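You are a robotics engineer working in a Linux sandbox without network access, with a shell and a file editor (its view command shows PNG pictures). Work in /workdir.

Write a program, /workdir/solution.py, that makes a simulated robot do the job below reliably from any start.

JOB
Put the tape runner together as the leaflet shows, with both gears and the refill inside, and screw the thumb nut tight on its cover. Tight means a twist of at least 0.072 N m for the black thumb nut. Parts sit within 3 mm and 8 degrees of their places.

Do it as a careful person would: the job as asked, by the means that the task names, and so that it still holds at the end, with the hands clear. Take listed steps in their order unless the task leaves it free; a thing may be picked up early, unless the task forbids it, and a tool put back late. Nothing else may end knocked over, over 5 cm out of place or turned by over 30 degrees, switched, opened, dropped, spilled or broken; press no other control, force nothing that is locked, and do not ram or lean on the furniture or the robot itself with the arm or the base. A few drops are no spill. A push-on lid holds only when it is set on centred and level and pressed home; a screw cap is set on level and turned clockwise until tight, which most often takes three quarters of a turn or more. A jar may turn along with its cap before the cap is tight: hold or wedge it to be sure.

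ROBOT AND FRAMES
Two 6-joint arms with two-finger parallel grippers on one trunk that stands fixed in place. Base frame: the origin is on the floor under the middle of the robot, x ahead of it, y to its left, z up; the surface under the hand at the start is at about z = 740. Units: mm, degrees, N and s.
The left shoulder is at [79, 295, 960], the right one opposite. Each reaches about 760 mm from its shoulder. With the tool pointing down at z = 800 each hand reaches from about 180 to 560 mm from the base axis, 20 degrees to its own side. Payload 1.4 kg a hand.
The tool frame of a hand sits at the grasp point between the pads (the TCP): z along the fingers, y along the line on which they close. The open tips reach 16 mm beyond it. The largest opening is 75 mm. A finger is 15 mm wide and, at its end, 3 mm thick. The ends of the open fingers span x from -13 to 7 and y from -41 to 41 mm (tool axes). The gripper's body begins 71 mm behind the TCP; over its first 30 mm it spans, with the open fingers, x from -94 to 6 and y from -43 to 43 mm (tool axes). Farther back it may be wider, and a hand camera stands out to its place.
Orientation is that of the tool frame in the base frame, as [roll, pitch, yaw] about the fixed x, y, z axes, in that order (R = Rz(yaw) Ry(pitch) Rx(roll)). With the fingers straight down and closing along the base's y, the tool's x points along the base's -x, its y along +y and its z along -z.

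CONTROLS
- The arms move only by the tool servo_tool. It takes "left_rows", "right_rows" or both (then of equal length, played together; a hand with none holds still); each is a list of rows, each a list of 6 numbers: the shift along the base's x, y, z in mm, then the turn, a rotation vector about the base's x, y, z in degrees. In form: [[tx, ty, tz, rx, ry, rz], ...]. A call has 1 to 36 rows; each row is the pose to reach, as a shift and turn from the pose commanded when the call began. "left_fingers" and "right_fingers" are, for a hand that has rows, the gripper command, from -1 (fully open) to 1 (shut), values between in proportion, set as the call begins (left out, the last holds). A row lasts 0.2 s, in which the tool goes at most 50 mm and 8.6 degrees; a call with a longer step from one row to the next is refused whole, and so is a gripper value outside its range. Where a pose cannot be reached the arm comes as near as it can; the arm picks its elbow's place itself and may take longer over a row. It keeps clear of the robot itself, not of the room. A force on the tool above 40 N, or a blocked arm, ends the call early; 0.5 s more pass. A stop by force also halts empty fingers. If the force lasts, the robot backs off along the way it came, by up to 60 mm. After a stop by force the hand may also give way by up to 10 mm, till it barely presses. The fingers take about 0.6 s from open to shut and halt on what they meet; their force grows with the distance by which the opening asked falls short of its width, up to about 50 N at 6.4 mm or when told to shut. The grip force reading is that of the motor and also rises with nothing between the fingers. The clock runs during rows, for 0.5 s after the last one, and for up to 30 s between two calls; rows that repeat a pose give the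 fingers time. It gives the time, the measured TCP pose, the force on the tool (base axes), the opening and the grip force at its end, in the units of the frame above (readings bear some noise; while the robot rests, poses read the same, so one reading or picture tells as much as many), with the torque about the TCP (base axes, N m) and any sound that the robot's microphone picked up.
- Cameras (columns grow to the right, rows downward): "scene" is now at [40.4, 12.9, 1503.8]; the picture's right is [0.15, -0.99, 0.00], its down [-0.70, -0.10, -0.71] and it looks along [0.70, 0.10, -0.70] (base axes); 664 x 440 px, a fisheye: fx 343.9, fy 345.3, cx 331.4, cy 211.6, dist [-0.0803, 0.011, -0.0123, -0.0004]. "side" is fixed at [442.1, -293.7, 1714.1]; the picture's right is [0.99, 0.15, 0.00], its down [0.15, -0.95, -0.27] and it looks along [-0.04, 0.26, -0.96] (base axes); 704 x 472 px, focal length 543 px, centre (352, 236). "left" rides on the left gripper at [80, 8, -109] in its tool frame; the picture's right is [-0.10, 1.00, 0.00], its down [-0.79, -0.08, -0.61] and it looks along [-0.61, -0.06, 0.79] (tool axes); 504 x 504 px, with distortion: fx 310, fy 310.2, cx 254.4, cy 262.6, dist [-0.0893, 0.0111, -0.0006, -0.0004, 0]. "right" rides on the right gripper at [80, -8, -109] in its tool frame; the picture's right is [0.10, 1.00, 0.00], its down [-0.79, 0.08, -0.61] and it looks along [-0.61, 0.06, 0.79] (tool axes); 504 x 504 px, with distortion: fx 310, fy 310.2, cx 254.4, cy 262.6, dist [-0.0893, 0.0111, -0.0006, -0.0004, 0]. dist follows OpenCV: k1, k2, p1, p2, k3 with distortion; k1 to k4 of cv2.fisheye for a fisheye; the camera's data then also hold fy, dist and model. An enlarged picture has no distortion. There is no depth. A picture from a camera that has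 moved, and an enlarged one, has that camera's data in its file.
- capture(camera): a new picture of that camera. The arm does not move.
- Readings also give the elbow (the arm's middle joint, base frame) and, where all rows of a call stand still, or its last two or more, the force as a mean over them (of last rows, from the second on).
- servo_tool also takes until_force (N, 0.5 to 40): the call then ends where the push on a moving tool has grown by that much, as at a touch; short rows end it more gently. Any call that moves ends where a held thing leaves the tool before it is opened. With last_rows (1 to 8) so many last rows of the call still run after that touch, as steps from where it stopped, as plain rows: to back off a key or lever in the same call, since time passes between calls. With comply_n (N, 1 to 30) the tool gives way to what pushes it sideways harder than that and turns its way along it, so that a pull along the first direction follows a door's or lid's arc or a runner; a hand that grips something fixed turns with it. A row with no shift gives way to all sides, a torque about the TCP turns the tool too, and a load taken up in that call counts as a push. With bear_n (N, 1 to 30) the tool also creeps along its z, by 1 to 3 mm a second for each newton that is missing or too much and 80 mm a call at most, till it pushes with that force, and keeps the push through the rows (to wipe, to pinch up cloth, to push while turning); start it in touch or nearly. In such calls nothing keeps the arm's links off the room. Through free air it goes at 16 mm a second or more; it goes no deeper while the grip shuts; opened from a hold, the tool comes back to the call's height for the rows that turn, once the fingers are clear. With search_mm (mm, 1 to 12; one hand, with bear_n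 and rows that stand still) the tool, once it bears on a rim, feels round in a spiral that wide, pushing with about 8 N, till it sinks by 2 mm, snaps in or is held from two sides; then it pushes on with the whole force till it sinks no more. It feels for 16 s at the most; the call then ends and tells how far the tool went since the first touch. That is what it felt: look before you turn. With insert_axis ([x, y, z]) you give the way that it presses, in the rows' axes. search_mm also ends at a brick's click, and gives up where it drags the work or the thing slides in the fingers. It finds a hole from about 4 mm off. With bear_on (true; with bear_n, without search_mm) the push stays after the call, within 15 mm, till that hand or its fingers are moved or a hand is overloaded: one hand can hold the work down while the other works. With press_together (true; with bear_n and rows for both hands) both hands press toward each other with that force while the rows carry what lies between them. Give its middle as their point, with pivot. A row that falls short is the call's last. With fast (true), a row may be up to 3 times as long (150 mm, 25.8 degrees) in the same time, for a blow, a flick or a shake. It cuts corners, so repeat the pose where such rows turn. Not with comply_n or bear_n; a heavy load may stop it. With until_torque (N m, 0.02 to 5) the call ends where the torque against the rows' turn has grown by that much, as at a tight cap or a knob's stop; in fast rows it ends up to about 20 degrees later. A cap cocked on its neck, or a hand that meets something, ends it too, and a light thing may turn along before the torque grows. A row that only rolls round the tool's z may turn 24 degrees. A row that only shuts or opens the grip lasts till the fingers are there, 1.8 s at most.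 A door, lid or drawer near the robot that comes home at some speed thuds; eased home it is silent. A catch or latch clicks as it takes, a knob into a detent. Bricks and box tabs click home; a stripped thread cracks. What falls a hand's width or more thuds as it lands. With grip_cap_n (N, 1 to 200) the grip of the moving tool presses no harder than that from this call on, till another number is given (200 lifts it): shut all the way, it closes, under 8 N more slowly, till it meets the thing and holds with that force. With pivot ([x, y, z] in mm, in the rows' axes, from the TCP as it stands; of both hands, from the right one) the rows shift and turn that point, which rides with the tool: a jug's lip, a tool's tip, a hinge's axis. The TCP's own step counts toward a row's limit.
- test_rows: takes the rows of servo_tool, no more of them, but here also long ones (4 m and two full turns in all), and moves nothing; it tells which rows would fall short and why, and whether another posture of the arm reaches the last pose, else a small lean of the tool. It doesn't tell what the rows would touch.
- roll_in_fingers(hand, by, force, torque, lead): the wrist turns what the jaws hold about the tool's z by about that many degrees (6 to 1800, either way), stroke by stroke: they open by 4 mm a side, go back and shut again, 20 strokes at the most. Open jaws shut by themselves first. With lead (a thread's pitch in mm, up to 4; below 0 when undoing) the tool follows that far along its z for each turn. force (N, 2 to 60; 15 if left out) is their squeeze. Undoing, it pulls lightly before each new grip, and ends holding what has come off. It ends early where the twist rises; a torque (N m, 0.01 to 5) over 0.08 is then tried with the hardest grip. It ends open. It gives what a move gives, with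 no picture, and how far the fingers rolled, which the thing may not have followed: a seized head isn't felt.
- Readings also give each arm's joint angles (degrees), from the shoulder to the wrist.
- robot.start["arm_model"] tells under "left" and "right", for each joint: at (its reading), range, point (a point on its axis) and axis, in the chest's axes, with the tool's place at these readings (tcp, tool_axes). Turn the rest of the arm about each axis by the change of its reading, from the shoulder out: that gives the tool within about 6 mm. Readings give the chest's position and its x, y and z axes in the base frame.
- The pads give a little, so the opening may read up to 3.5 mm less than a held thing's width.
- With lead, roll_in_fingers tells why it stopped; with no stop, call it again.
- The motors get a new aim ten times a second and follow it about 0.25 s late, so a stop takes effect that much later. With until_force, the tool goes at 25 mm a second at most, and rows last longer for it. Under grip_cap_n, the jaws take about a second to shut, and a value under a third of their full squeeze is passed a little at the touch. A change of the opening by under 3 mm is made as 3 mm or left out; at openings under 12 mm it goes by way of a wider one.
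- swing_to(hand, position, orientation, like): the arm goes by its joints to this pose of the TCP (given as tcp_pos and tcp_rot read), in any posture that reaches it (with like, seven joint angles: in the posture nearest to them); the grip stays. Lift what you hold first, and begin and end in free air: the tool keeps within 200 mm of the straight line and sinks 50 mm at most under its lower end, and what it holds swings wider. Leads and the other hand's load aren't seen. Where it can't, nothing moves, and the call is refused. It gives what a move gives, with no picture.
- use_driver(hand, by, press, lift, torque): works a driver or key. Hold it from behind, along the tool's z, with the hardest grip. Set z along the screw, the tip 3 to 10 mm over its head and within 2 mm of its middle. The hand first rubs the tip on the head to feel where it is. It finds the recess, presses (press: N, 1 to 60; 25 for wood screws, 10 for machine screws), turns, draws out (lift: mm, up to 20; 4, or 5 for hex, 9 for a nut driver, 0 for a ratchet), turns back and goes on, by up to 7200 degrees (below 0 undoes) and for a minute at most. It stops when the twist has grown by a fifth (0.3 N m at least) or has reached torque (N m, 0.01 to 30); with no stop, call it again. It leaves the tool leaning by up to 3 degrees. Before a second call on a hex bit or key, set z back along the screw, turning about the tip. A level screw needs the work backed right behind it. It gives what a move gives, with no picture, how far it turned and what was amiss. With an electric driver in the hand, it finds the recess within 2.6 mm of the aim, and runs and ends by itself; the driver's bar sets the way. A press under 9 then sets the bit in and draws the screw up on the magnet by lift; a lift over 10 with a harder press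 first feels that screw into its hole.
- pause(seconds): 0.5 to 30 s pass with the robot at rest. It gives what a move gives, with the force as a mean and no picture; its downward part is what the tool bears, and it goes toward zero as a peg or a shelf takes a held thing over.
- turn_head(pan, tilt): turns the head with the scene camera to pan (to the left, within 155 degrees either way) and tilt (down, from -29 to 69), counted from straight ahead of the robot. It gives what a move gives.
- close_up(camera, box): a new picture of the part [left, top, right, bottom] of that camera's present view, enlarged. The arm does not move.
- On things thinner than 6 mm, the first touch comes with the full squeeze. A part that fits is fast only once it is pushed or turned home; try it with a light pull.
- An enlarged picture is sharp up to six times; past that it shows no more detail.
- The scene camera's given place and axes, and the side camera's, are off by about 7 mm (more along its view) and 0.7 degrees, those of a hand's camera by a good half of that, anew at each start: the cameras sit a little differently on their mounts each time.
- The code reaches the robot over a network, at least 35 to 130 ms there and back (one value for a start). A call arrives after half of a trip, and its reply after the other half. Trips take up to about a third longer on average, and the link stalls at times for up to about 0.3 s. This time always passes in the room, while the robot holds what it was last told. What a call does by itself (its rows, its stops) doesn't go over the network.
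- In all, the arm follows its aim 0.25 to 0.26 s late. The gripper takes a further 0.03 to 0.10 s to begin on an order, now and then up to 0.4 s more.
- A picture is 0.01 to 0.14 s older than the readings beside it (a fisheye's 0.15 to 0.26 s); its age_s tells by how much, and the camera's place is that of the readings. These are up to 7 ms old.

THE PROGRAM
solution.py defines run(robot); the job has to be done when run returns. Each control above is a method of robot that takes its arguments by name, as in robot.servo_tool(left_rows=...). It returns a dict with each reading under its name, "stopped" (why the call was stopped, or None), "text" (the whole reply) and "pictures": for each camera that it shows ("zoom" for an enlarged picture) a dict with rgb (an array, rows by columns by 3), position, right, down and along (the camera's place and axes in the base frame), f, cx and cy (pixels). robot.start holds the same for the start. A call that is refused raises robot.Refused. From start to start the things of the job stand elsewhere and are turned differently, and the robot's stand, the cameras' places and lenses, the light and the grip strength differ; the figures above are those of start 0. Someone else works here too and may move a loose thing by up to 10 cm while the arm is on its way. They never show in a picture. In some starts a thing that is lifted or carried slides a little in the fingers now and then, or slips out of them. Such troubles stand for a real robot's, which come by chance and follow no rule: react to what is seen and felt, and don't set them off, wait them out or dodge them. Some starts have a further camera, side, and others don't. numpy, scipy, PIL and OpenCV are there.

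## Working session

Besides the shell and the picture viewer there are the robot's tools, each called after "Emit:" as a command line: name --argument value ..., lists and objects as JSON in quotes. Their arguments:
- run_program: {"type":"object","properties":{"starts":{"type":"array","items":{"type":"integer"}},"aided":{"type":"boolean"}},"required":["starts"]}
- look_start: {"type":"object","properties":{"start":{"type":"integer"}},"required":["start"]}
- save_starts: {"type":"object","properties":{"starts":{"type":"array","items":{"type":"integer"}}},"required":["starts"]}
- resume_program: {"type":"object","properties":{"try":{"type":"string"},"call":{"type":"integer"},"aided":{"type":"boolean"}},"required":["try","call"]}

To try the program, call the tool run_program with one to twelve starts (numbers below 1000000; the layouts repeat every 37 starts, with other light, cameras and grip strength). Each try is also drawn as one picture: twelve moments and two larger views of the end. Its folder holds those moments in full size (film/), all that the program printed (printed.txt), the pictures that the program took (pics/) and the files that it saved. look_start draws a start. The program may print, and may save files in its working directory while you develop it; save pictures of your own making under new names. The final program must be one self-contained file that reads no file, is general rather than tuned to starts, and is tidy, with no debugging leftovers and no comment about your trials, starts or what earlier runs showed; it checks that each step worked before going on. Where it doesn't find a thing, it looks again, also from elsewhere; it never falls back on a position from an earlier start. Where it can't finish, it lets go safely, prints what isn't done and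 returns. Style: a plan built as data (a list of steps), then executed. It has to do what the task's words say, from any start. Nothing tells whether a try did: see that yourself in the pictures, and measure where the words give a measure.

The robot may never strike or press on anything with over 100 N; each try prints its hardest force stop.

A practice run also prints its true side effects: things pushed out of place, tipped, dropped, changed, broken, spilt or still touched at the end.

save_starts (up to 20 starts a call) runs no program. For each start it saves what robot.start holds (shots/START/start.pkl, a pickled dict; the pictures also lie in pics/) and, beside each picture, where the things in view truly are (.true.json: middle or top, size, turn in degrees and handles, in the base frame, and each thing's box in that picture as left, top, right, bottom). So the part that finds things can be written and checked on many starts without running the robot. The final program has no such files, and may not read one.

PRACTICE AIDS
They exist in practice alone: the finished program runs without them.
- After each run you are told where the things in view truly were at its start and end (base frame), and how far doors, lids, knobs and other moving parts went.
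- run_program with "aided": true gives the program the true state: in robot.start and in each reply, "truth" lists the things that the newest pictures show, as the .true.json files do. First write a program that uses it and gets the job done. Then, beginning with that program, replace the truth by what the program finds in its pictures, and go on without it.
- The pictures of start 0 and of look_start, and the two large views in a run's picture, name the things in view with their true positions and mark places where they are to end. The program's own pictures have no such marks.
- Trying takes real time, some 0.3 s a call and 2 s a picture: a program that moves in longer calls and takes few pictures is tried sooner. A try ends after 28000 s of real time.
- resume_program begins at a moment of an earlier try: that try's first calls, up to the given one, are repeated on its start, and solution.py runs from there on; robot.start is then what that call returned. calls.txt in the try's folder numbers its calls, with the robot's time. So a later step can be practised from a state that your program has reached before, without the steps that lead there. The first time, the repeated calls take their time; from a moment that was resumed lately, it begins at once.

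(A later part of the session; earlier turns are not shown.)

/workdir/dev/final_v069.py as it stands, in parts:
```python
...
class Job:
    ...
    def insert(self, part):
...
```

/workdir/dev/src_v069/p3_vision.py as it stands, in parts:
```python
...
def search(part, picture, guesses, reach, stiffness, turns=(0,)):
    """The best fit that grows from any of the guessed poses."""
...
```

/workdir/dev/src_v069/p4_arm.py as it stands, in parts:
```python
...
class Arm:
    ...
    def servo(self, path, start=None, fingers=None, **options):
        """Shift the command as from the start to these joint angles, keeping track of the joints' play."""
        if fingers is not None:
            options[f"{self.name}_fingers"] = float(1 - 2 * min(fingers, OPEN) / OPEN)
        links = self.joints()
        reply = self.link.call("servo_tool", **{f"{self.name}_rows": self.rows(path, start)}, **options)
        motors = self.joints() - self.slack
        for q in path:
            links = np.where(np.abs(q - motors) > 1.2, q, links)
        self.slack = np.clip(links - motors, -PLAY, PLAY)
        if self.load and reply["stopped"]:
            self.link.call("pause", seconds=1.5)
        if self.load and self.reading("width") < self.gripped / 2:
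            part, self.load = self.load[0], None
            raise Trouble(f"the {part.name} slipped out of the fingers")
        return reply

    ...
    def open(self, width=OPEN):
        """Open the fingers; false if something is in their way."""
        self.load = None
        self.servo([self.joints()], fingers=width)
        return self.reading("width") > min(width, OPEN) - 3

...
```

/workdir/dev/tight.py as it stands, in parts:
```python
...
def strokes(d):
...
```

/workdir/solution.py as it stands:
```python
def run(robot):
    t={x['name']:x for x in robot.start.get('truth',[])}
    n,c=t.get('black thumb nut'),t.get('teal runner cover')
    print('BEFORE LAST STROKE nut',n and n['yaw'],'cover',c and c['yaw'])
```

Emit:
resume_program --try "069_start410" --call 614 --aided true

```text
start 410: the program ran to its end; ended at 862 s after 0 calls; force stops 0; side effects: none; picture: runs/080_start410/film.png
truly, at the start (base frame, mm): large red gear middle [411.0, 149.0, 756.0], turned -66.0 degrees; small blue gear middle [369.0, -105.0, 756.0], turned 102.0 degrees; tape refill middle [544.0, 303.0, 752.0], turned 99.0 degrees; teal runner cover middle [637.0, -47.0, 755.0], turned -97.0 degrees; black thumb nut middle [427.0, 4.0, 754.0], turned 170.0 degrees; runner parts board middle [495.0, 30.0, 747.0], turned -90.0 degrees; grey runner shell middle [530.0, 26.0, 762.0], turned -90.0 degrees
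truly, at the end (base frame, mm): large red gear middle [532.0, 49.0, 758.0], turned -15.0 degrees; small blue gear middle [531.0, 18.0, 758.0], turned 87.0 degrees; tape refill middle [530.0, 13.0, 760.0], turned -92.0 degrees; teal runner cover middle [532.0, 21.0, 760.0], turned -92.0 degrees; black thumb nut middle [533.0, 49.0, 774.0], turned 164.0 degrees; grey runner shell middle [532.0, 21.0, 762.0], turned -92.0 degrees; runner parts board middle [496.0, 29.0, 747.0], turned -90.0 degrees; tape runner leaflet middle [794.0, 152.0, 873.0], turned -87.0 degrees; foam sticker f middle [640.0, -473.0, 754.0], turned -90.0 degrees; red foam heart middle [637.0, -539.0, 754.0], turned -90.0 degrees
BEFORE LAST STROKE nut 164.0 cover -92.0
```

Emit:
resume_program --try "069_start411" --call 636 --aided true

```text
start 411: the program ran to its end; ended at 881 s after 0 calls; force stops 0; side effects: none; picture: runs/081_start411/film.png
truly, at the start (base frame, mm): large red gear middle [416.0, 164.0, 756.0], turned -86.0 degrees; small blue gear middle [388.0, 13.0, 756.0], turned -145.0 degrees; tape refill middle [556.0, 297.0, 754.0], turned 114.0 degrees; teal runner cover middle [622.0, -13.0, 758.0], turned -110.0 degrees; black thumb nut middle [538.0, -35.0, 754.0], turned 10.0 degrees; runner parts board middle [495.0, 80.0, 747.0], turned -90.0 degrees; grey runner shell middle [530.0, 76.0, 762.0], turned -90.0 degrees
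truly, at the end (base frame, mm): large red gear middle [532.0, 102.0, 758.0], turned -17.0 degrees; small blue gear middle [530.0, 71.0, 758.0], turned 63.0 degrees; tape refill middle [530.0, 67.0, 760.0], turned -92.0 degrees; teal runner cover middle [531.0, 75.0, 760.0], turned -91.0 degrees; black thumb nut middle [532.0, 102.0, 774.0], turned 54.0 degrees; grey runner shell middle [531.0, 74.0, 762.0], turned -92.0 degrees; runner parts board middle [496.0, 80.0, 747.0], turned -90.0 degrees; tape runner leaflet middle [813.0, 168.0, 873.0], turned -85.0 degrees; red foam heart middle [637.0, -489.0, 754.0], turned -90.0 degrees; foam sticker f middle [640.0, -423.0, 754.0], turned -90.0 degrees; foam sticker o middle [640.0, -555.0, 754.0], turned -90.0 degrees
BEFORE LAST STROKE nut 54.0 cover -91.0
```

```bash
cd /workdir; cp dev/final_v069.py solution.py; cmp solution.py runs/069_start400/solution.py && echo restored; python3 - <<'E'
import sys,glob;sys.path.insert(0,'dev')
from tight import strokes
for d in sorted(glob.glob('runs/065_start*'))+['runs/067_start300','runs/068_start303']:
    s=strokes(d);tot=sum(k['cmd']-k['lag'] for k in s)
    free=[t[0] for k in s[1:-3] for t in k['tw']]
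    print(d[5:],f"tot {tot:.0f} free {100*sum(free)/len(free):.0f} |",' || '.join(' '.join(f"{100*t[0]:.0f}{'*'*t[2]}" for t in k['tw'])+f" cmd {k['cmd']:.0f} act {k['cmd']-k['lag']:.0f}" for k in s[-2:]))
E
for s in 403 404 407 410 411; do echo $s $(tail -26 runs/069_start$s/calls.txt | awk '{printf "%s ", substr($4,1,1)}'); done
```

```text
restored
065_start300 tot 2075 free 6 | 15 0 32 27* cmd 92 act 45 || 4 28 cmd 57 act 0
065_start301 tot 2068 free 7 | 31 19* 22 33* cmd 71 act 36 || 29 cmd 28 act -1
065_start302 tot 2065 free 6 | 15 6* 34 30* cmd 71 act 46 || 31 cmd 28 act 0
065_start303 tot 2064 free 6 | 26 23* cmd 35 act 20 || -1 24 cmd 57 act 3
065_start304 tot 2076 free 7 | 25 22* 5 39 28* cmd 99 act 47 || 16 32 cmd 57 act -1
065_start305 tot 2069 free 7 | 24 27* cmd 35 act 18 || 1 31 cmd 57 act 6
065_start306 tot 2108 free 9 | 7 8 29 26* cmd 90 act 57 || 7 19 cmd 55 act 3
065_start307 tot 2070 free 6 | 4 7 17 18* 35 27* cmd 127 act 111 || 29 cmd 28 act 0
065_start308 tot 2062 free 7 | 12 25 27* cmd 64 act 60 || 30 cmd 28 act 3
065_start309 tot 2064 free 7 | 22 15* 44 29* cmd 71 act 35 || 39 cmd 28 act 1
065_start310 tot 2069 free 6 | 17 20* cmd 35 act 30 || 24 cmd 28 act 8
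065_start311 tot 2137 free 9 | 23 26* cmd 32 act 23 || 4 31 cmd 50 act 5
067_start300 tot 2071 free 7 | 0 3 9 9 9 17 22* cmd 177 act 177 || 0 30 cmd 57 act 14
068_start303 tot 2075 free 6 | 18 24* cmd 35 act 12 || 7 37 cmd 57 act 10
403 s s s s s p p p s s c c s s s s s s s s s c c s s s
404 s s s p p p s s c c s s s s s s s s s s c c s s s s
407 s s s s p p p s s c c s s s s s s s s s s c c s s s
410 s s s s s p p p s s c c s s s s s s s s c c s s s s
411 s s s s p p p s s c c s s s s s s s s s c c s s s s
```

Emit:
run_program --starts '[423,424,425,426,427,428,429,430,431,432,433,434]'

```text
start 423: the program ran to its end; ended at 824 s after 580 calls; force stops 0; side effects: none; picture: runs/082_start423/film.png
truly, at the start (base frame, mm): large red gear middle [306.0, 28.0, 756.0], turned -20.0 degrees; small blue gear middle [223.0, -104.0, 756.0], turned 63.0 degrees; tape refill middle [394.0, 209.0, 754.0], turned 153.0 degrees; teal runner cover middle [457.0, -55.0, 758.0], turned 98.0 degrees; black thumb nut middle [263.0, 130.0, 754.0], turned -49.0 degrees; grey runner shell middle [380.0, 76.0, 762.0], turned -90.0 degrees; runner parts board middle [345.0, 80.0, 747.0], turned -90.0 degrees; tape runner leaflet middle [651.0, 34.0, 873.0], turned -92.0 degrees
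truly, at the end (base frame, mm): large red gear middle [382.0, 100.0, 758.0], turned -63.0 degrees; small blue gear middle [381.0, 68.0, 758.0], turned -72.0 degrees; tape refill middle [380.0, 64.0, 760.0], turned -93.0 degrees; teal runner cover middle [381.0, 72.0, 760.0], turned -91.0 degrees; black thumb nut middle [382.0, 100.0, 774.0], turned 16.0 degrees; red foam heart middle [487.0, -489.0, 754.0], turned -90.0 degrees; foam sticker f middle [490.0, -423.0, 754.0], turned -90.0 degrees; foam sticker o middle [490.0, -555.0, 754.0], turned -90.0 degrees; foam sticker c middle [568.0, -489.0, 754.0], turned -90.0 degrees; foam sticker p middle [568.0, -423.0, 754.0], turned -90.0 degrees; foam sticker n middle [568.0, -555.0, 754.0], turned -90.0 degrees; runner parts board middle [345.0, 80.0, 747.0], turned -90.0 degrees; foam sticker r middle [646.0, -423.0, 754.0], turned -90.0 degrees; foam sticker u middle [646.0, -489.0, 754.0], turned -90.0 degrees; blue foam flower middle [646.0, -555.0, 755.0], turned -90.0 degrees; grey runner shell middle [381.0, 72.0, 762.0], turned -92.0 degrees
The tape runner is together and its thumb nut is tight.

start 424: the program ran to its end; ended at 972 s after 706 calls; force stops 0; side effects: none; picture: runs/082_start424/film.png
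truly, at the start (base frame, mm): large red gear middle [386.0, 13.0, 756.0], turned 162.0 degrees; small blue gear middle [494.0, 178.0, 756.0], turned 144.0 degrees; tape refill middle [496.0, 297.0, 751.0], turned 156.0 degrees; teal runner cover middle [524.0, -222.0, 758.0], turned 151.0 degrees; black thumb nut middle [477.0, -83.0, 754.0], turned 143.0 degrees; foam sticker f middle [590.0, -473.0, 754.0], turned -90.0 degrees; red foam heart middle [587.0, -539.0, 754.0], turned -90.0 degrees; foam sticker o middle [590.0, -605.0, 754.0], turned -90.0 degrees; foam sticker p middle [668.0, -473.0, 754.0], turned -90.0 degrees
truly, at the end (base frame, mm): large red gear middle [481.0, 54.0, 758.0], turned 60.0 degrees; small blue gear middle [480.0, 23.0, 758.0], turned 91.0 degrees; tape refill middle [480.0, 19.0, 760.0], turned -90.0 degrees; teal runner cover middle [481.0, 27.0, 760.0], turned -91.0 degrees; black thumb nut middle [482.0, 54.0, 774.0], turned 173.0 degrees; foam sticker f middle [590.0, -473.0, 754.0], turned -90.0 degrees; red foam heart middle [587.0, -539.0, 754.0], turned -90.0 degrees; foam sticker o middle [590.0, -605.0, 754.0], turned -90.0 degrees
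Trying to put the cover on: the cover is not where it was seen.
Trying to screw the thumb nut tight: the hand was hindered in turning the nut: stopped in row 4 (left hand): the held thing left the tool; the commanded pose is now the measured one.
Trying to screw the thumb nut tight: the hand was hindered in turning the nut: stopped in row 4 (left hand): the held thing left the tool; the commanded pose is now the measured one.
The tape runner is together and its thumb nut is tight.

start 425: the program ran to its end; ended at 1070 s after 735 calls; force stops 0; side effects: none; picture: runs/082_start425/film.png
truly, at the start (base frame, mm): large red gear middle [409.0, 130.0, 756.0], turned -167.0 degrees; small blue gear middle [428.0, -72.0, 756.0], turned -54.0 degrees; tape refill middle [654.0, 296.0, 745.0], turned 92.0 degrees; teal runner cover middle [637.0, -42.0, 755.0], turned 96.0 degrees; black thumb nut middle [443.0, 43.0, 754.0], turned 152.0 degrees; runner parts board middle [495.0, 80.0, 747.0], turned -90.0 degrees; grey runner shell middle [530.0, 76.0, 762.0], turned -90.0 degrees
truly, at the end (base frame, mm): large red gear middle [533.0, 100.0, 758.0], turned -88.0 degrees; small blue gear middle [531.0, 69.0, 758.0], turned 18.0 degrees; tape refill middle [531.0, 65.0, 760.0], turned -94.0 degrees; teal runner cover middle [531.0, 73.0, 760.0], turned -91.0 degrees; black thumb nut middle [532.0, 100.0, 774.0], turned -159.0 degrees; red foam heart middle [637.0, -489.0, 754.0], turned -90.0 degrees; foam sticker f middle [640.0, -423.0, 754.0], turned -90.0 degrees; foam sticker o middle [640.0, -555.0, 754.0], turned -90.0 degrees
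Trying to put the cover on: the fingers missed the cover.
Trying to screw the thumb nut tight: the fingers missed the thumb nut.
The tape runner is together and its thumb nut is tight.

start 426: the program ran to its end; ended at 1213 s after 953 calls; force stops 0; side effects: none; picture: runs/082_start426/film.png
truly, at the start (base frame, mm): large red gear middle [447.0, 2.0, 756.0], turned 179.0 degrees; small blue gear middle [427.0, -277.0, 752.0], turned 27.0 degrees; tape refill middle [575.0, 196.0, 754.0], turned 53.0 degrees; teal runner cover middle [624.0, -95.0, 756.0], turned -88.0 degrees; black thumb nut middle [425.0, 64.0, 754.0], turned 129.0 degrees; runner parts board middle [495.0, -20.0, 747.0], turned -90.0 degrees; grey runner shell middle [530.0, -24.0, 762.0], turned -90.0 degrees
truly, at the end (base frame, mm): large red gear middle [533.0, 2.0, 758.0], turned 160.0 degrees; small blue gear middle [532.0, -29.0, 758.0], turned -86.0 degrees; tape refill middle [532.0, -34.0, 760.0], turned -92.0 degrees; teal runner cover middle [532.0, -27.0, 760.0], turned -91.0 degrees; black thumb nut middle [533.0, 2.0, 774.0], turned 86.0 degrees; foam sticker f middle [640.0, -523.0, 754.0], turned -90.0 degrees; red foam heart middle [637.0, -589.0, 754.0], turned -90.0 degrees
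Trying to screw the thumb nut tight: the fingers missed the thumb nut.
The tape runner is together and its thumb nut is tight.

start 427: the program ran to its end; ended at 798 s after 596 calls; force stops 0; side effects: none; picture: runs/082_start427/film.png
truly, at the start (base frame, mm): large red gear middle [353.0, 4.0, 756.0], turned -58.0 degrees; small blue gear middle [273.0, 1.0, 756.0], turned -30.0 degrees; tape refill middle [499.0, 220.0, 754.0], turned -16.0 degrees; teal runner cover middle [530.0, -212.0, 757.0], turned 69.0 degrees; black thumb nut middle [310.0, -80.0, 754.0], turned -18.0 degrees; runner parts board middle [395.0, -20.0, 747.0], turned -90.0 degrees; grey runner shell middle [430.0, -24.0, 762.0], turned -90.0 degrees; foam sticker f middle [540.0, -523.0, 754.0], turned -90.0 degrees; tape runner leaflet middle [721.0, 7.0, 873.0], turned -93.0 degrees
truly, at the end (base frame, mm): large red gear middle [432.0, 6.0, 758.0], turned -55.0 degrees; small blue gear middle [431.0, -26.0, 758.0], turned 6.0 degrees; tape refill middle [430.0, -30.0, 760.0], turned -94.0 degrees; teal runner cover middle [430.0, -23.0, 760.0], turned -91.0 degrees; black thumb nut middle [431.0, 5.0, 774.0], turned 4.0 degrees; foam sticker f middle [540.0, -523.0, 754.0], turned -90.0 degrees; red foam heart middle [537.0, -589.0, 754.0], turned -90.0 degrees; foam sticker o middle [540.0, -655.0, 754.0], turned -90.0 degrees; foam sticker p middle [618.0, -523.0, 754.0], turned -90.0 degrees; foam sticker c middle [618.0, -589.0, 754.0], turned -90.0 degrees; foam sticker n middle [618.0, -655.0, 754.0], turned -90.0 degrees
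The tape runner is together and its thumb nut is tight.

start 428: the program ran to its end; ended at 467 s after 356 calls; force stops 0; side effects: none; picture: runs/082_start428/film.png
truly, at the start (base frame, mm): large red gear middle [428.0, 226.0, 756.0], turned 106.0 degrees; small blue gear middle [440.0, -97.0, 756.0], turned 148.0 degrees; tape refill middle [558.0, 268.0, 754.0], turned -101.0 degrees; teal runner cover middle [552.0, -96.0, 758.0], turned -44.0 degrees; black thumb nut middle [419.0, 62.0, 754.0], turned -169.0 degrees; runner parts board middle [445.0, 130.0, 747.0], turned -90.0 degrees; grey runner shell middle [480.0, 126.0, 762.0], turned -90.0 degrees; red foam heart middle [587.0, -439.0, 754.0], turned -90.0 degrees; foam sticker f middle [590.0, -373.0, 754.0], turned -90.0 degrees; foam sticker o middle [590.0, -505.0, 754.0], turned -90.0 degrees; foam sticker c middle [668.0, -439.0, 754.0], turned -90.0 degrees; foam sticker p middle [668.0, -373.0, 754.0], turned -90.0 degrees; foam sticker n middle [668.0, -505.0, 754.0], turned -90.0 degrees
truly, at the end (base frame, mm): large red gear middle [480.0, 134.0, 762.0], turned -15.0 degrees; small blue gear middle [440.0, -97.0, 756.0], turned 148.0 degrees; tape refill middle [558.0, 268.0, 754.0], turned -101.0 degrees; teal runner cover middle [552.0, -96.0, 758.0], turned -44.0 degrees; black thumb nut middle [419.0, 62.0, 754.0], turned -169.0 degrees; red foam heart middle [587.0, -439.0, 754.0], turned -90.0 degrees; foam sticker o middle [590.0, -505.0, 754.0], turned -90.0 degrees; foam sticker f middle [590.0, -373.0, 754.0], turned -90.0 degrees; runner parts board middle [445.0, 130.0, 747.0], turned -90.0 degrees
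Trying to put the red gear on the tall stud: the red gear slipped out of the fingers.
Trying to put the red gear on the tall stud: the red gear is not where it was seen.
Trying to put the red gear on the tall stud: the red gear is not where it was seen.
Trying to put the red gear on the tall stud: the red gear is not where it was seen.
Trying to put the red gear on the tall stud: the red gear is not where it was seen.
Trying to put the red gear on the tall stud: the red gear is not where it was seen.
Trying to put the red gear on the tall stud: the red gear is not where it was seen.
Trying to put the red gear on the tall stud: the red gear is not where it was seen.
Trying to put the red gear on the tall stud: the red gear has been moved.
Trying to put the red gear on the tall stud: the red gear is not where it was seen.
Not done: put the red gear on the tall stud; put the blue gear on the short post; put the refill over both hubs; put the cover on; start the thumb nut on the stud; screw the thumb nut tight.

start 429: the program ran to its end; ended at 992 s after 727 calls; force stops 0; side effects: none; picture: runs/082_start429/film.png
truly, at the start (base frame, mm): large red gear middle [405.0, -48.0, 756.0], turned 73.0 degrees; small blue gear middle [427.0, -302.0, 756.0], turned -147.0 degrees; tape refill middle [501.0, 199.0, 748.0], turned 177.0 degrees; teal runner cover middle [551.0, 83.0, 758.0], turned 139.0 degrees; black thumb nut middle [371.0, -118.0, 754.0], turned 102.0 degrees; runner parts board middle [445.0, -70.0, 747.0], turned -90.0 degrees; grey runner shell middle [480.0, -74.0, 762.0], turned -90.0 degrees; tape runner leaflet middle [763.0, -158.0, 873.0], turned -97.0 degrees
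truly, at the end (base frame, mm): large red gear middle [482.0, -46.0, 758.0], turned 163.0 degrees; small blue gear middle [481.0, -77.0, 758.0], turned -153.0 degrees; tape refill middle [480.0, -82.0, 760.0], turned -93.0 degrees; teal runner cover middle [480.0, -73.0, 760.0], turned -92.0 degrees; black thumb nut middle [482.0, -46.0, 774.0], turned -169.0 degrees; foam sticker f middle [590.0, -573.0, 754.0], turned -90.0 degrees; red foam heart middle [587.0, -639.0, 754.0], turned -90.0 degrees; foam sticker o middle [590.0, -705.0, 754.0], turned -90.0 degrees
Trying to put the blue gear on the short post: the fingers did not get round the blue gear.
Trying to put the cover on: the cover slipped out of the fingers.
The tape runner is together and its thumb nut is tight.

start 430: the program ran to its end; ended at 808 s after 574 calls; force stops 0; side effects: none; picture: runs/082_start430/film.png
truly, at the start (base frame, mm): large red gear middle [368.0, 162.0, 756.0], turned 42.0 degrees; small blue gear middle [449.0, -176.0, 747.0], turned -8.0 degrees; tape refill middle [517.0, 279.0, 754.0], turned 90.0 degrees; teal runner cover middle [553.0, -120.0, 758.0], turned -52.0 degrees; black thumb nut middle [424.0, 176.0, 754.0], turned 62.0 degrees; runner parts board middle [445.0, 130.0, 747.0], turned -90.0 degrees; grey runner shell middle [480.0, 126.0, 762.0], turned -90.0 degrees; red foam heart middle [587.0, -439.0, 754.0], turned -90.0 degrees; foam sticker f middle [590.0, -373.0, 754.0], turned -90.0 degrees; foam sticker o middle [590.0, -505.0, 754.0], turned -90.0 degrees
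truly, at the end (base frame, mm): large red gear middle [482.0, 149.0, 758.0], turned 22.0 degrees; small blue gear middle [481.0, 118.0, 758.0], turned -32.0 degrees; tape refill middle [480.0, 113.0, 760.0], turned -93.0 degrees; teal runner cover middle [481.0, 123.0, 760.0], turned -92.0 degrees; black thumb nut middle [482.0, 150.0, 774.0], turned 112.0 degrees; red foam heart middle [587.0, -439.0, 754.0], turned -90.0 degrees; foam sticker o middle [590.0, -505.0, 754.0], turned -90.0 degrees; foam sticker f middle [590.0, -373.0, 754.0], turned -90.0 degrees; runner parts board middle [445.0, 130.0, 747.0], turned -90.0 degrees; grey runner shell middle [481.0, 122.0, 762.0], turned -92.0 degrees
The tape runner is together and its thumb nut is tight.

start 431: the program ran to its end; ended at 1402 s after 1050 calls; force stops 0; side effects: none; picture: runs/082_start431/film.png
truly, at the start (base frame, mm): large red gear middle [534.0, 88.0, 756.0], turned 144.0 degrees; small blue gear middle [327.0, -82.0, 747.0], turned -9.0 degrees; tape refill middle [559.0, 248.0, 752.0], turned 133.0 degrees; teal runner cover middle [602.0, -71.0, 758.0], turned 91.0 degrees; black thumb nut middle [434.0, 19.0, 754.0], turned 117.0 degrees; runner parts board middle [495.0, -20.0, 747.0], turned -90.0 degrees; grey runner shell middle [530.0, -24.0, 762.0], turned -90.0 degrees
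truly, at the end (base frame, mm): large red gear middle [533.0, 4.0, 758.0], turned 118.0 degrees; small blue gear middle [532.0, -27.0, 758.0], turned 127.0 degrees; tape refill middle [533.0, -32.0, 760.0], turned -92.0 degrees; teal runner cover middle [532.0, -24.0, 760.0], turned -91.0 degrees; black thumb nut middle [533.0, 3.0, 774.0], turned 167.0 degrees; foam sticker f middle [640.0, -523.0, 754.0], turned -90.0 degrees; red foam heart middle [637.0, -589.0, 754.0], turned -90.0 degrees
Trying to put the refill over both hubs: the refill slipped out of the fingers.
Trying to put the cover on: the cover slipped out of the fingers.
Trying to start the thumb nut on the stud: a pose is beyond the right arm's reach.
The tape runner is together and its thumb nut is tight.

start 432: the program ran to its end; ended at 1004 s after 751 calls; force stops 0; side effects: none; picture: runs/082_start432/film.png
truly, at the start (base frame, mm): large red gear middle [429.0, -19.0, 756.0], turned 34.0 degrees; small blue gear middle [358.0, -148.0, 752.0], turned 125.0 degrees; tape refill middle [636.0, 194.0, 750.0], turned 87.0 degrees; teal runner cover middle [589.0, -180.0, 758.0], turned 83.0 degrees; black thumb nut middle [407.0, 134.0, 754.0], turned -178.0 degrees; runner parts board middle [495.0, 30.0, 747.0], turned -90.0 degrees; grey runner shell middle [530.0, 26.0, 762.0], turned -90.0 degrees
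truly, at the end (base frame, mm): large red gear middle [533.0, 49.0, 758.0], turned -3.0 degrees; tape refill middle [531.0, 13.0, 760.0], turned -94.0 degrees; teal runner cover middle [532.0, 21.0, 760.0], turned -92.0 degrees; black thumb nut middle [533.0, 49.0, 774.0], turned 139.0 degrees; foam sticker f middle [640.0, -473.0, 754.0], turned -90.0 degrees; red foam heart middle [637.0, -539.0, 754.0], turned -90.0 degrees; foam sticker o middle [640.0, -605.0, 754.0], turned -90.0 degrees
The tape runner is together and its thumb nut is tight.

start 433: the program ran to its end; ended at 767 s after 595 calls; force stops 0; side effects: none; picture: runs/082_start433/film.png
truly, at the start (base frame, mm): large red gear middle [454.0, 184.0, 756.0], turned -42.0 degrees; small blue gear middle [359.0, 139.0, 753.0], turned -100.0 degrees; tape refill middle [617.0, 253.0, 754.0], turned -5.0 degrees; teal runner cover middle [560.0, -2.0, 758.0], turned 0.0 degrees; black thumb nut middle [462.0, 114.0, 754.0], turned -157.0 degrees; runner parts board middle [495.0, 130.0, 747.0], turned -90.0 degrees; grey runner shell middle [530.0, 126.0, 762.0], turned -90.0 degrees
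truly, at the end (base frame, mm): large red gear middle [531.0, 152.0, 758.0], turned -128.0 degrees; small blue gear middle [531.0, 120.0, 758.0], turned -160.0 degrees; tape refill middle [530.0, 116.0, 760.0], turned -92.0 degrees; teal runner cover middle [531.0, 124.0, 760.0], turned -92.0 degrees; black thumb nut middle [532.0, 152.0, 774.0], turned -109.0 degrees; red foam heart middle [637.0, -439.0, 754.0], turned -90.0 degrees; foam sticker o middle [640.0, -505.0, 754.0], turned -90.0 degrees; foam sticker f middle [640.0, -373.0, 754.0], turned -90.0 degrees
Trying to put the cover on: the fingers did not get round the cover.
The tape runner is together and its thumb nut is tight.

start 434: the program ran to its end; ended at 945 s after 651 calls; force stops 0; side effects: none; picture: runs/082_start434/film.png
truly, at the start (base frame, mm): large red gear middle [473.0, -22.0, 756.0], turned 57.0 degrees; small blue gear middle [384.0, -146.0, 756.0], turned -176.0 degrees; tape refill middle [562.0, 96.0, 754.0], turned -73.0 degrees; teal runner cover middle [545.0, -146.0, 758.0], turned 19.0 degrees; black thumb nut middle [360.0, 7.0, 754.0], turned -178.0 degrees; runner parts board middle [445.0, 80.0, 747.0], turned -90.0 degrees; grey runner shell middle [480.0, 76.0, 762.0], turned -90.0 degrees; foam sticker f middle [590.0, -423.0, 754.0], turned -90.0 degrees; red foam heart middle [587.0, -489.0, 754.0], turned -90.0 degrees; foam sticker p middle [668.0, -423.0, 754.0], turned -90.0 degrees
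truly, at the end (base frame, mm): large red gear middle [482.0, 99.0, 758.0], turned 170.0 degrees; small blue gear middle [481.0, 68.0, 758.0], turned -141.0 degrees; tape refill middle [481.0, 63.0, 760.0], turned -92.0 degrees; teal runner cover middle [481.0, 72.0, 760.0], turned -92.0 degrees; black thumb nut middle [482.0, 99.0, 774.0], turned -168.0 degrees; red foam heart middle [587.0, -489.0, 754.0], turned -90.0 degrees; foam sticker f middle [590.0, -423.0, 754.0], turned -90.0 degrees; foam sticker o middle [590.0, -555.0, 754.0], turned -90.0 degrees; foam sticker c middle [668.0, -489.0, 754.0], turned -90.0 degrees; foam sticker p middle [668.0, -423.0, 754.0], turned -90.0 degrees
Trying to put the refill over both hubs: the refill slipped out of the fingers.
Trying to start the thumb nut on the stud: the thumb nut has been moved.
The tape runner is together and its thumb nut is tight.
```

```bash
cd /workdir; cat dev/show.py; ls runs/082_start428/pics | grep png | tr '\n' ' '; echo; awk '{print $1,$4}' runs/082_start428/calls.txt | sed -n 90,175p | tr '\n' ';' | sed 's/servo_tool/s/g'
```

```text
"""show.py run [filter...]: overlay sheet of logged fits"""
import sys,pickle,glob;sys.path.insert(0,'/workdir')
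import numpy as np,cv2,main as M
PARTS={p.name:p for p in (M.SHELL,M.RED_GEAR,M.BLUE_GEAR,M.REFILL,M.COVER,M.NUT)}
def load(run): return pickle.load(open(f'/workdir/runs/{run}/fits.pkl','rb'))
def picture(D,f):
    p=D['pics'][f['n']];rgb=cv2.imdecode(p['png'],1);pic=M.Picture(dict(p['data'],rgb=rgb),p['camera']);pic.rgb=rgb;pic.truth=p['truth']
    pic.hidden=np.unpackbits(f['hidden'])[:pic.hidden.size].reshape(pic.hidden.shape);return pic
def draw(part,pic,place,text='',size=400):
    im=pic.rgb.copy();cs,_=cv2.findContours(pic.hidden,cv2.RETR_LIST,cv2.CHAIN_APPROX_SIMPLE);cv2.drawContours(im,cs,-1,(0,160,255),1)
    o=M.Outline(part,pic,place)
    if len(o.pixels):
        d,w=o.match(3)
        for p,dd,ww in zip(o.pixels,d,w): cv2.circle(im,tuple(np.round(p*8).astype(int)),11,(0,255,0) if abs(dd)<1.5 and ww>.3 else (255,0,255),-1,cv2.LINE_AA,3)
    im=cv2.resize(im,(size,size),interpolation=cv2.INTER_AREA);cv2.putText(im,text,(3,14),0,.5,(0,0,0),3);cv2.putText(im,text,(3,14),0,.5,(255,255,255),1);return im
def sheet(ims,path='/workdir/v/f.png',n=4):
    h=ims[0].shape[0];n=min(n,len(ims));S=np.zeros((h*((len(ims)+n-1)//n),h*n,3),np.uint8)
    for k,i in enumerate(ims): S[h*(k//n):h*(k//n+1),h*(k%n):h*(k%n+1)]=i
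    cv2.imwrite(path,S[...,::-1])
if __name__=='__main__':
    ims=[]
    for a in sys.argv[1:]:
        if '_start' in a: D=load(a);continue
        for f in D['fits']:
            if a==str(f['n']) or (not a.isdigit() and all(x in f['who']+' '+f['part'] for x in a.split(','))):
                ims.append(draw(PARTS[f['part']],picture(D,f),f['r'][0],f"{f['n']} {f['who']} {f['r'][1]:.2f}"))
    sheet(ims[:16])
000_left.png 000_right.png 000_scene.png 000_side.png 005_scene.png 006_zoom.png 007_zoom.png 008_zoom.png 009_zoom.png 010_zoom.png 011_zoom.png 012_zoom.png 013_zoom.png 018_zoom.png 021_zoom.png 025_zoom.png 026_zoom.png 027_zoom.png 031_zoom.png 032_zoom.png 033_zoom.png 036_zoom.png 037_zoom.png 039_zoom.png 042_zoom.png 043_zoom.png 044_zoom.png 049_zoom.png 050_zoom.png 051_zoom.png 059_zoom.png 063_zoom.png 066_zoom.png 067_zoom.png 068_zoom.png 072_zoom.png 073_zoom.png 074_zoom.png 078_zoom.png 079_zoom.png 080_zoom.png 084_zoom.png 085_zoom.png 086_zoom.png 090_zoom.png 091_zoom.png 092_zoom.png 099_zoom.png 104_zoom.png 117_zoom.png 121_zoom.png 130_zoom.png 131_zoom.png 136_scene.png 137_zoom.png 138_zoom.png 139_zoom.png 140_zoom.png 141_zoom.png 142_zoom.png 143_zoom.png 146_zoom.png 150_zoom.png 154_zoom.png 161_zoom.png 162_zoom.png 166_scene.png 167_zoom.png 168_zoom.png 169_zoom.png 170_zoom.png 171_zoom.png 172_zoom.png 173_zoom.png 176_zoom.png 180_zoom.png 183_zoom.png 191_zoom.png 192_zoom.png 197_scene.png 198_zoom.png 199_zoom.png 200_zoom.png 201_zoom.png 202_zoom.png 203_zoom.png 204_zoom.png 207_zoom.png 211_zoom.png 214_zoom.png 222_zoom.png 223_zoom.png 226_scene.png 227_zoom.png 228_zoom.png 229_zoom.png 230_zoom.png 231_zoom.png 232_zoom.png 233_zoom.png 236_zoom.png 239_zoom.png 246_zoom.png 247_zoom.png 251_scene.png 252_zoom.png 253_zoom.png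 254_zoom.png 255_zoom.png 256_zoom.png 257_zoom.png 258_zoom.png 261_zoom.png 264_zoom.png 268_zoom.png 274_zoom.png 275_zoom.png 280_scene.png 281_zoom.png 282_zoom.png 283_zoom.png 284_zoom.png 285_zoom.png 286_zoom.png 287_zoom.png 290_zoom.png 293_zoom.png 297_zoom.png 304_zoom.png 305_zoom.png 308_scene.png 309_zoom.png 310_zoom.png 311_zoom.png 312_zoom.png 313_zoom.png 314_zoom.png 315_zoom.png 318_zoom.png 321_zoom.png 325_zoom.png 332_zoom.png 333_zoom.png 337_scene.png 338_zoom.png 339_zoom.png 340_zoom.png 341_zoom.png 342_zoom.png 343_zoom.png 344_zoom.png 347_zoom.png 350_zoom.png 353_zoom.png 359_zoom.png 365_zoom.png 366_zoom.png 371_scene.png 372_zoom.png 373_zoom.png 374_zoom.png 375_zoom.png 376_zoom.png 377_zoom.png 378_zoom.png 381_zoom.png 384_zoom.png 387_zoom.png 
90 s;91 s;92 s;93 s;94 s;95 s;96 s;97 s;98 s;99 close_up;100 s;101 s;102 close_up;103 s;104 pause;105 s;106 s;107 s;108 test_rows;109 s;110 close_up;111 close_up;112 s;113 s;114 turn_head;115 capture;116 close_up;117 close_up;118 close_up;119 close_up;120 close_up;121 close_up;122 close_up;123 test_rows;124 s;125 close_up;126 test_rows;127 s;128 close_up;129 test_rows;130 s;131 close_up;132 s;133 s;134 s;135 test_rows;136 s;137 close_up;138 close_up;139 s;140 s;141 turn_head;142 capture;143 close_up;144 close_up;145 close_up;146 close_up;147 close_up;148 close_up;149 close_up;150 test_rows;151 s;152 close_up;153 test_rows;154 s;155 close_up;156 test_rows;157 s;158 close_up;159 s;160 s;161 s;162 s;163 test_rows;164 s;165 close_up;166 close_up;167 s;168 s;169 turn_head;170 capture;171 close_up;172 close_up;173 close_up;174 close_up;175 close_up;
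```

```bash
cd /workdir; python3 - <<'E'
import cv2,numpy as np
t=[]
for n in (117,121,130,131,139,146,150,154):
    im=cv2.resize(cv2.imread(f'runs/082_start428/pics/{n:03d}_zoom.png'),(380,380),interpolation=cv2.INTER_AREA);cv2.putText(im,str(n),(5,22),0,.7,(0,255,0),2);t.append(im)
cv2.imwrite('v/f.png',np.vstack([np.hstack(t[:4]),np.hstack(t[4:])]))
E
```

```text
(no output)
```

View /workdir/v/f.png

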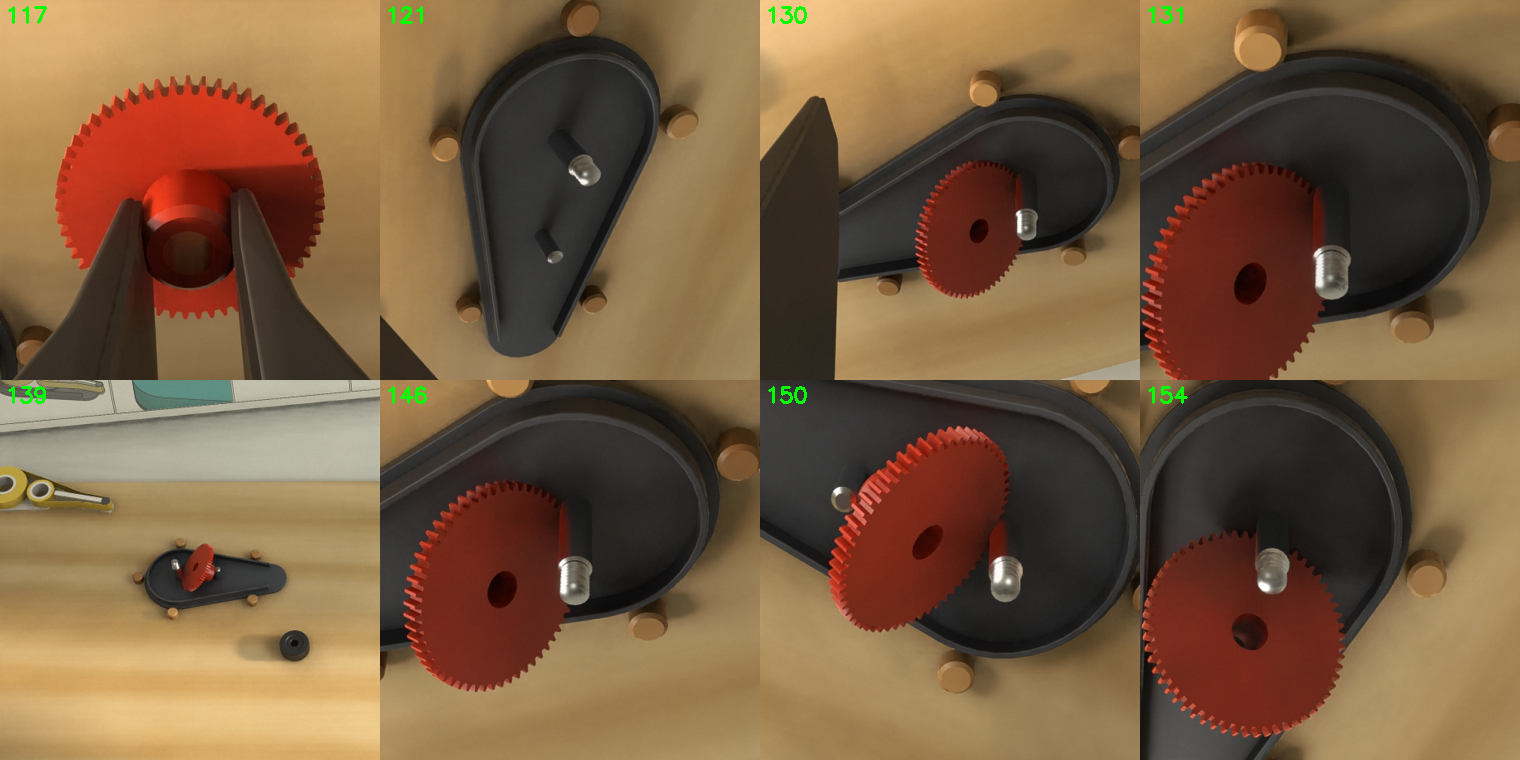

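```bash
cd /workdir; python3 - <<'E'
import glob,re
seen=set();n=0
for f in sorted(glob.glob('runs/0*_start*/dbg.txt')):
    L=open(f).read().split('\n');n+=1
    for i,l in enumerate(L):
        m=re.search(r'TROUBLE the (.*?) slipped',l)
        if m:
            part=m.group(1);phase=[k for k in L[:i] if re.search(r'\] (pick|line_up|lay_down|lower|thread_takes|let_go) ',k)]
            after=[re.search(r' %s q=(\S+) .*yaw \S+ tilt (\d+)$'%part,k) for k in L[i:i+40]];after=[a for a in after if a]
            key=(f.split('_')[1],part)
            if key in seen: continue
            seen.add(key)
            ph=phase[-1].split() if phase else ['[0]','?']
            print(f[5:-8].ljust(14),part.ljust(10),ph[1].ljust(12),int(l.split(']')[0][1:])-int(ph[0][1:-1]),'tilt',after and after[0].group(2))
print(n)
E
```

```text
034_start14    refill     pick         13 tilt 17
041_start40    cover      pick         10 tilt 0
047_start114   cover      lower        13 tilt 15
049_start155   cover      lower        13 tilt 12
049_start155   thumb nut  thread_takes 3 tilt 4
049_start182   cover      line_up      1 tilt 0
059_start64    cover      lay_down     1 tilt 7
059_start65    cover      pick         9 tilt 0
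061_start69    refill     pick         8 tilt 0
061_start70    cover      line_up      2 tilt 0
065_start301   refill     line_up      2 tilt 0
065_start309   cover      pick         11 tilt 0
065_start311   refill     pick         9 tilt 0
123
```

```bash
cd /workdir; for d in runs/069_start400 runs/069_start411 runs/07* runs/08*; do echo $d $(date -r $d/film.png +%H:%M); done | tr '\n' ';'; uptime
```

```text
runs/069_start400 00:00;runs/069_start411 00:00;runs/070_start409 00:00;runs/071_start408 00:00;runs/072_start400 00:00;runs/073_start401 00:00;runs/074_start402 00:00;runs/075_start403 00:00;runs/076_start404 00:00;runs/077_start405 00:00;runs/078_start406 00:00;runs/079_start407 00:00;runs/080_start410 00:00;runs/081_start411 00:00;runs/082_start423 00:00;runs/082_start424 00:00;runs/082_start425 00:00;runs/082_start426 00:00;runs/082_start427 00:00;runs/082_start428 00:00;runs/082_start429 00:00;runs/082_start430 00:00;runs/082_start431 00:00;runs/082_start432 00:00;runs/082_start433 00:00;runs/082_start434 00:00; 20:38:23 up 20:14,  0 users,  load average: 0.02, 0.01, 0.03
```

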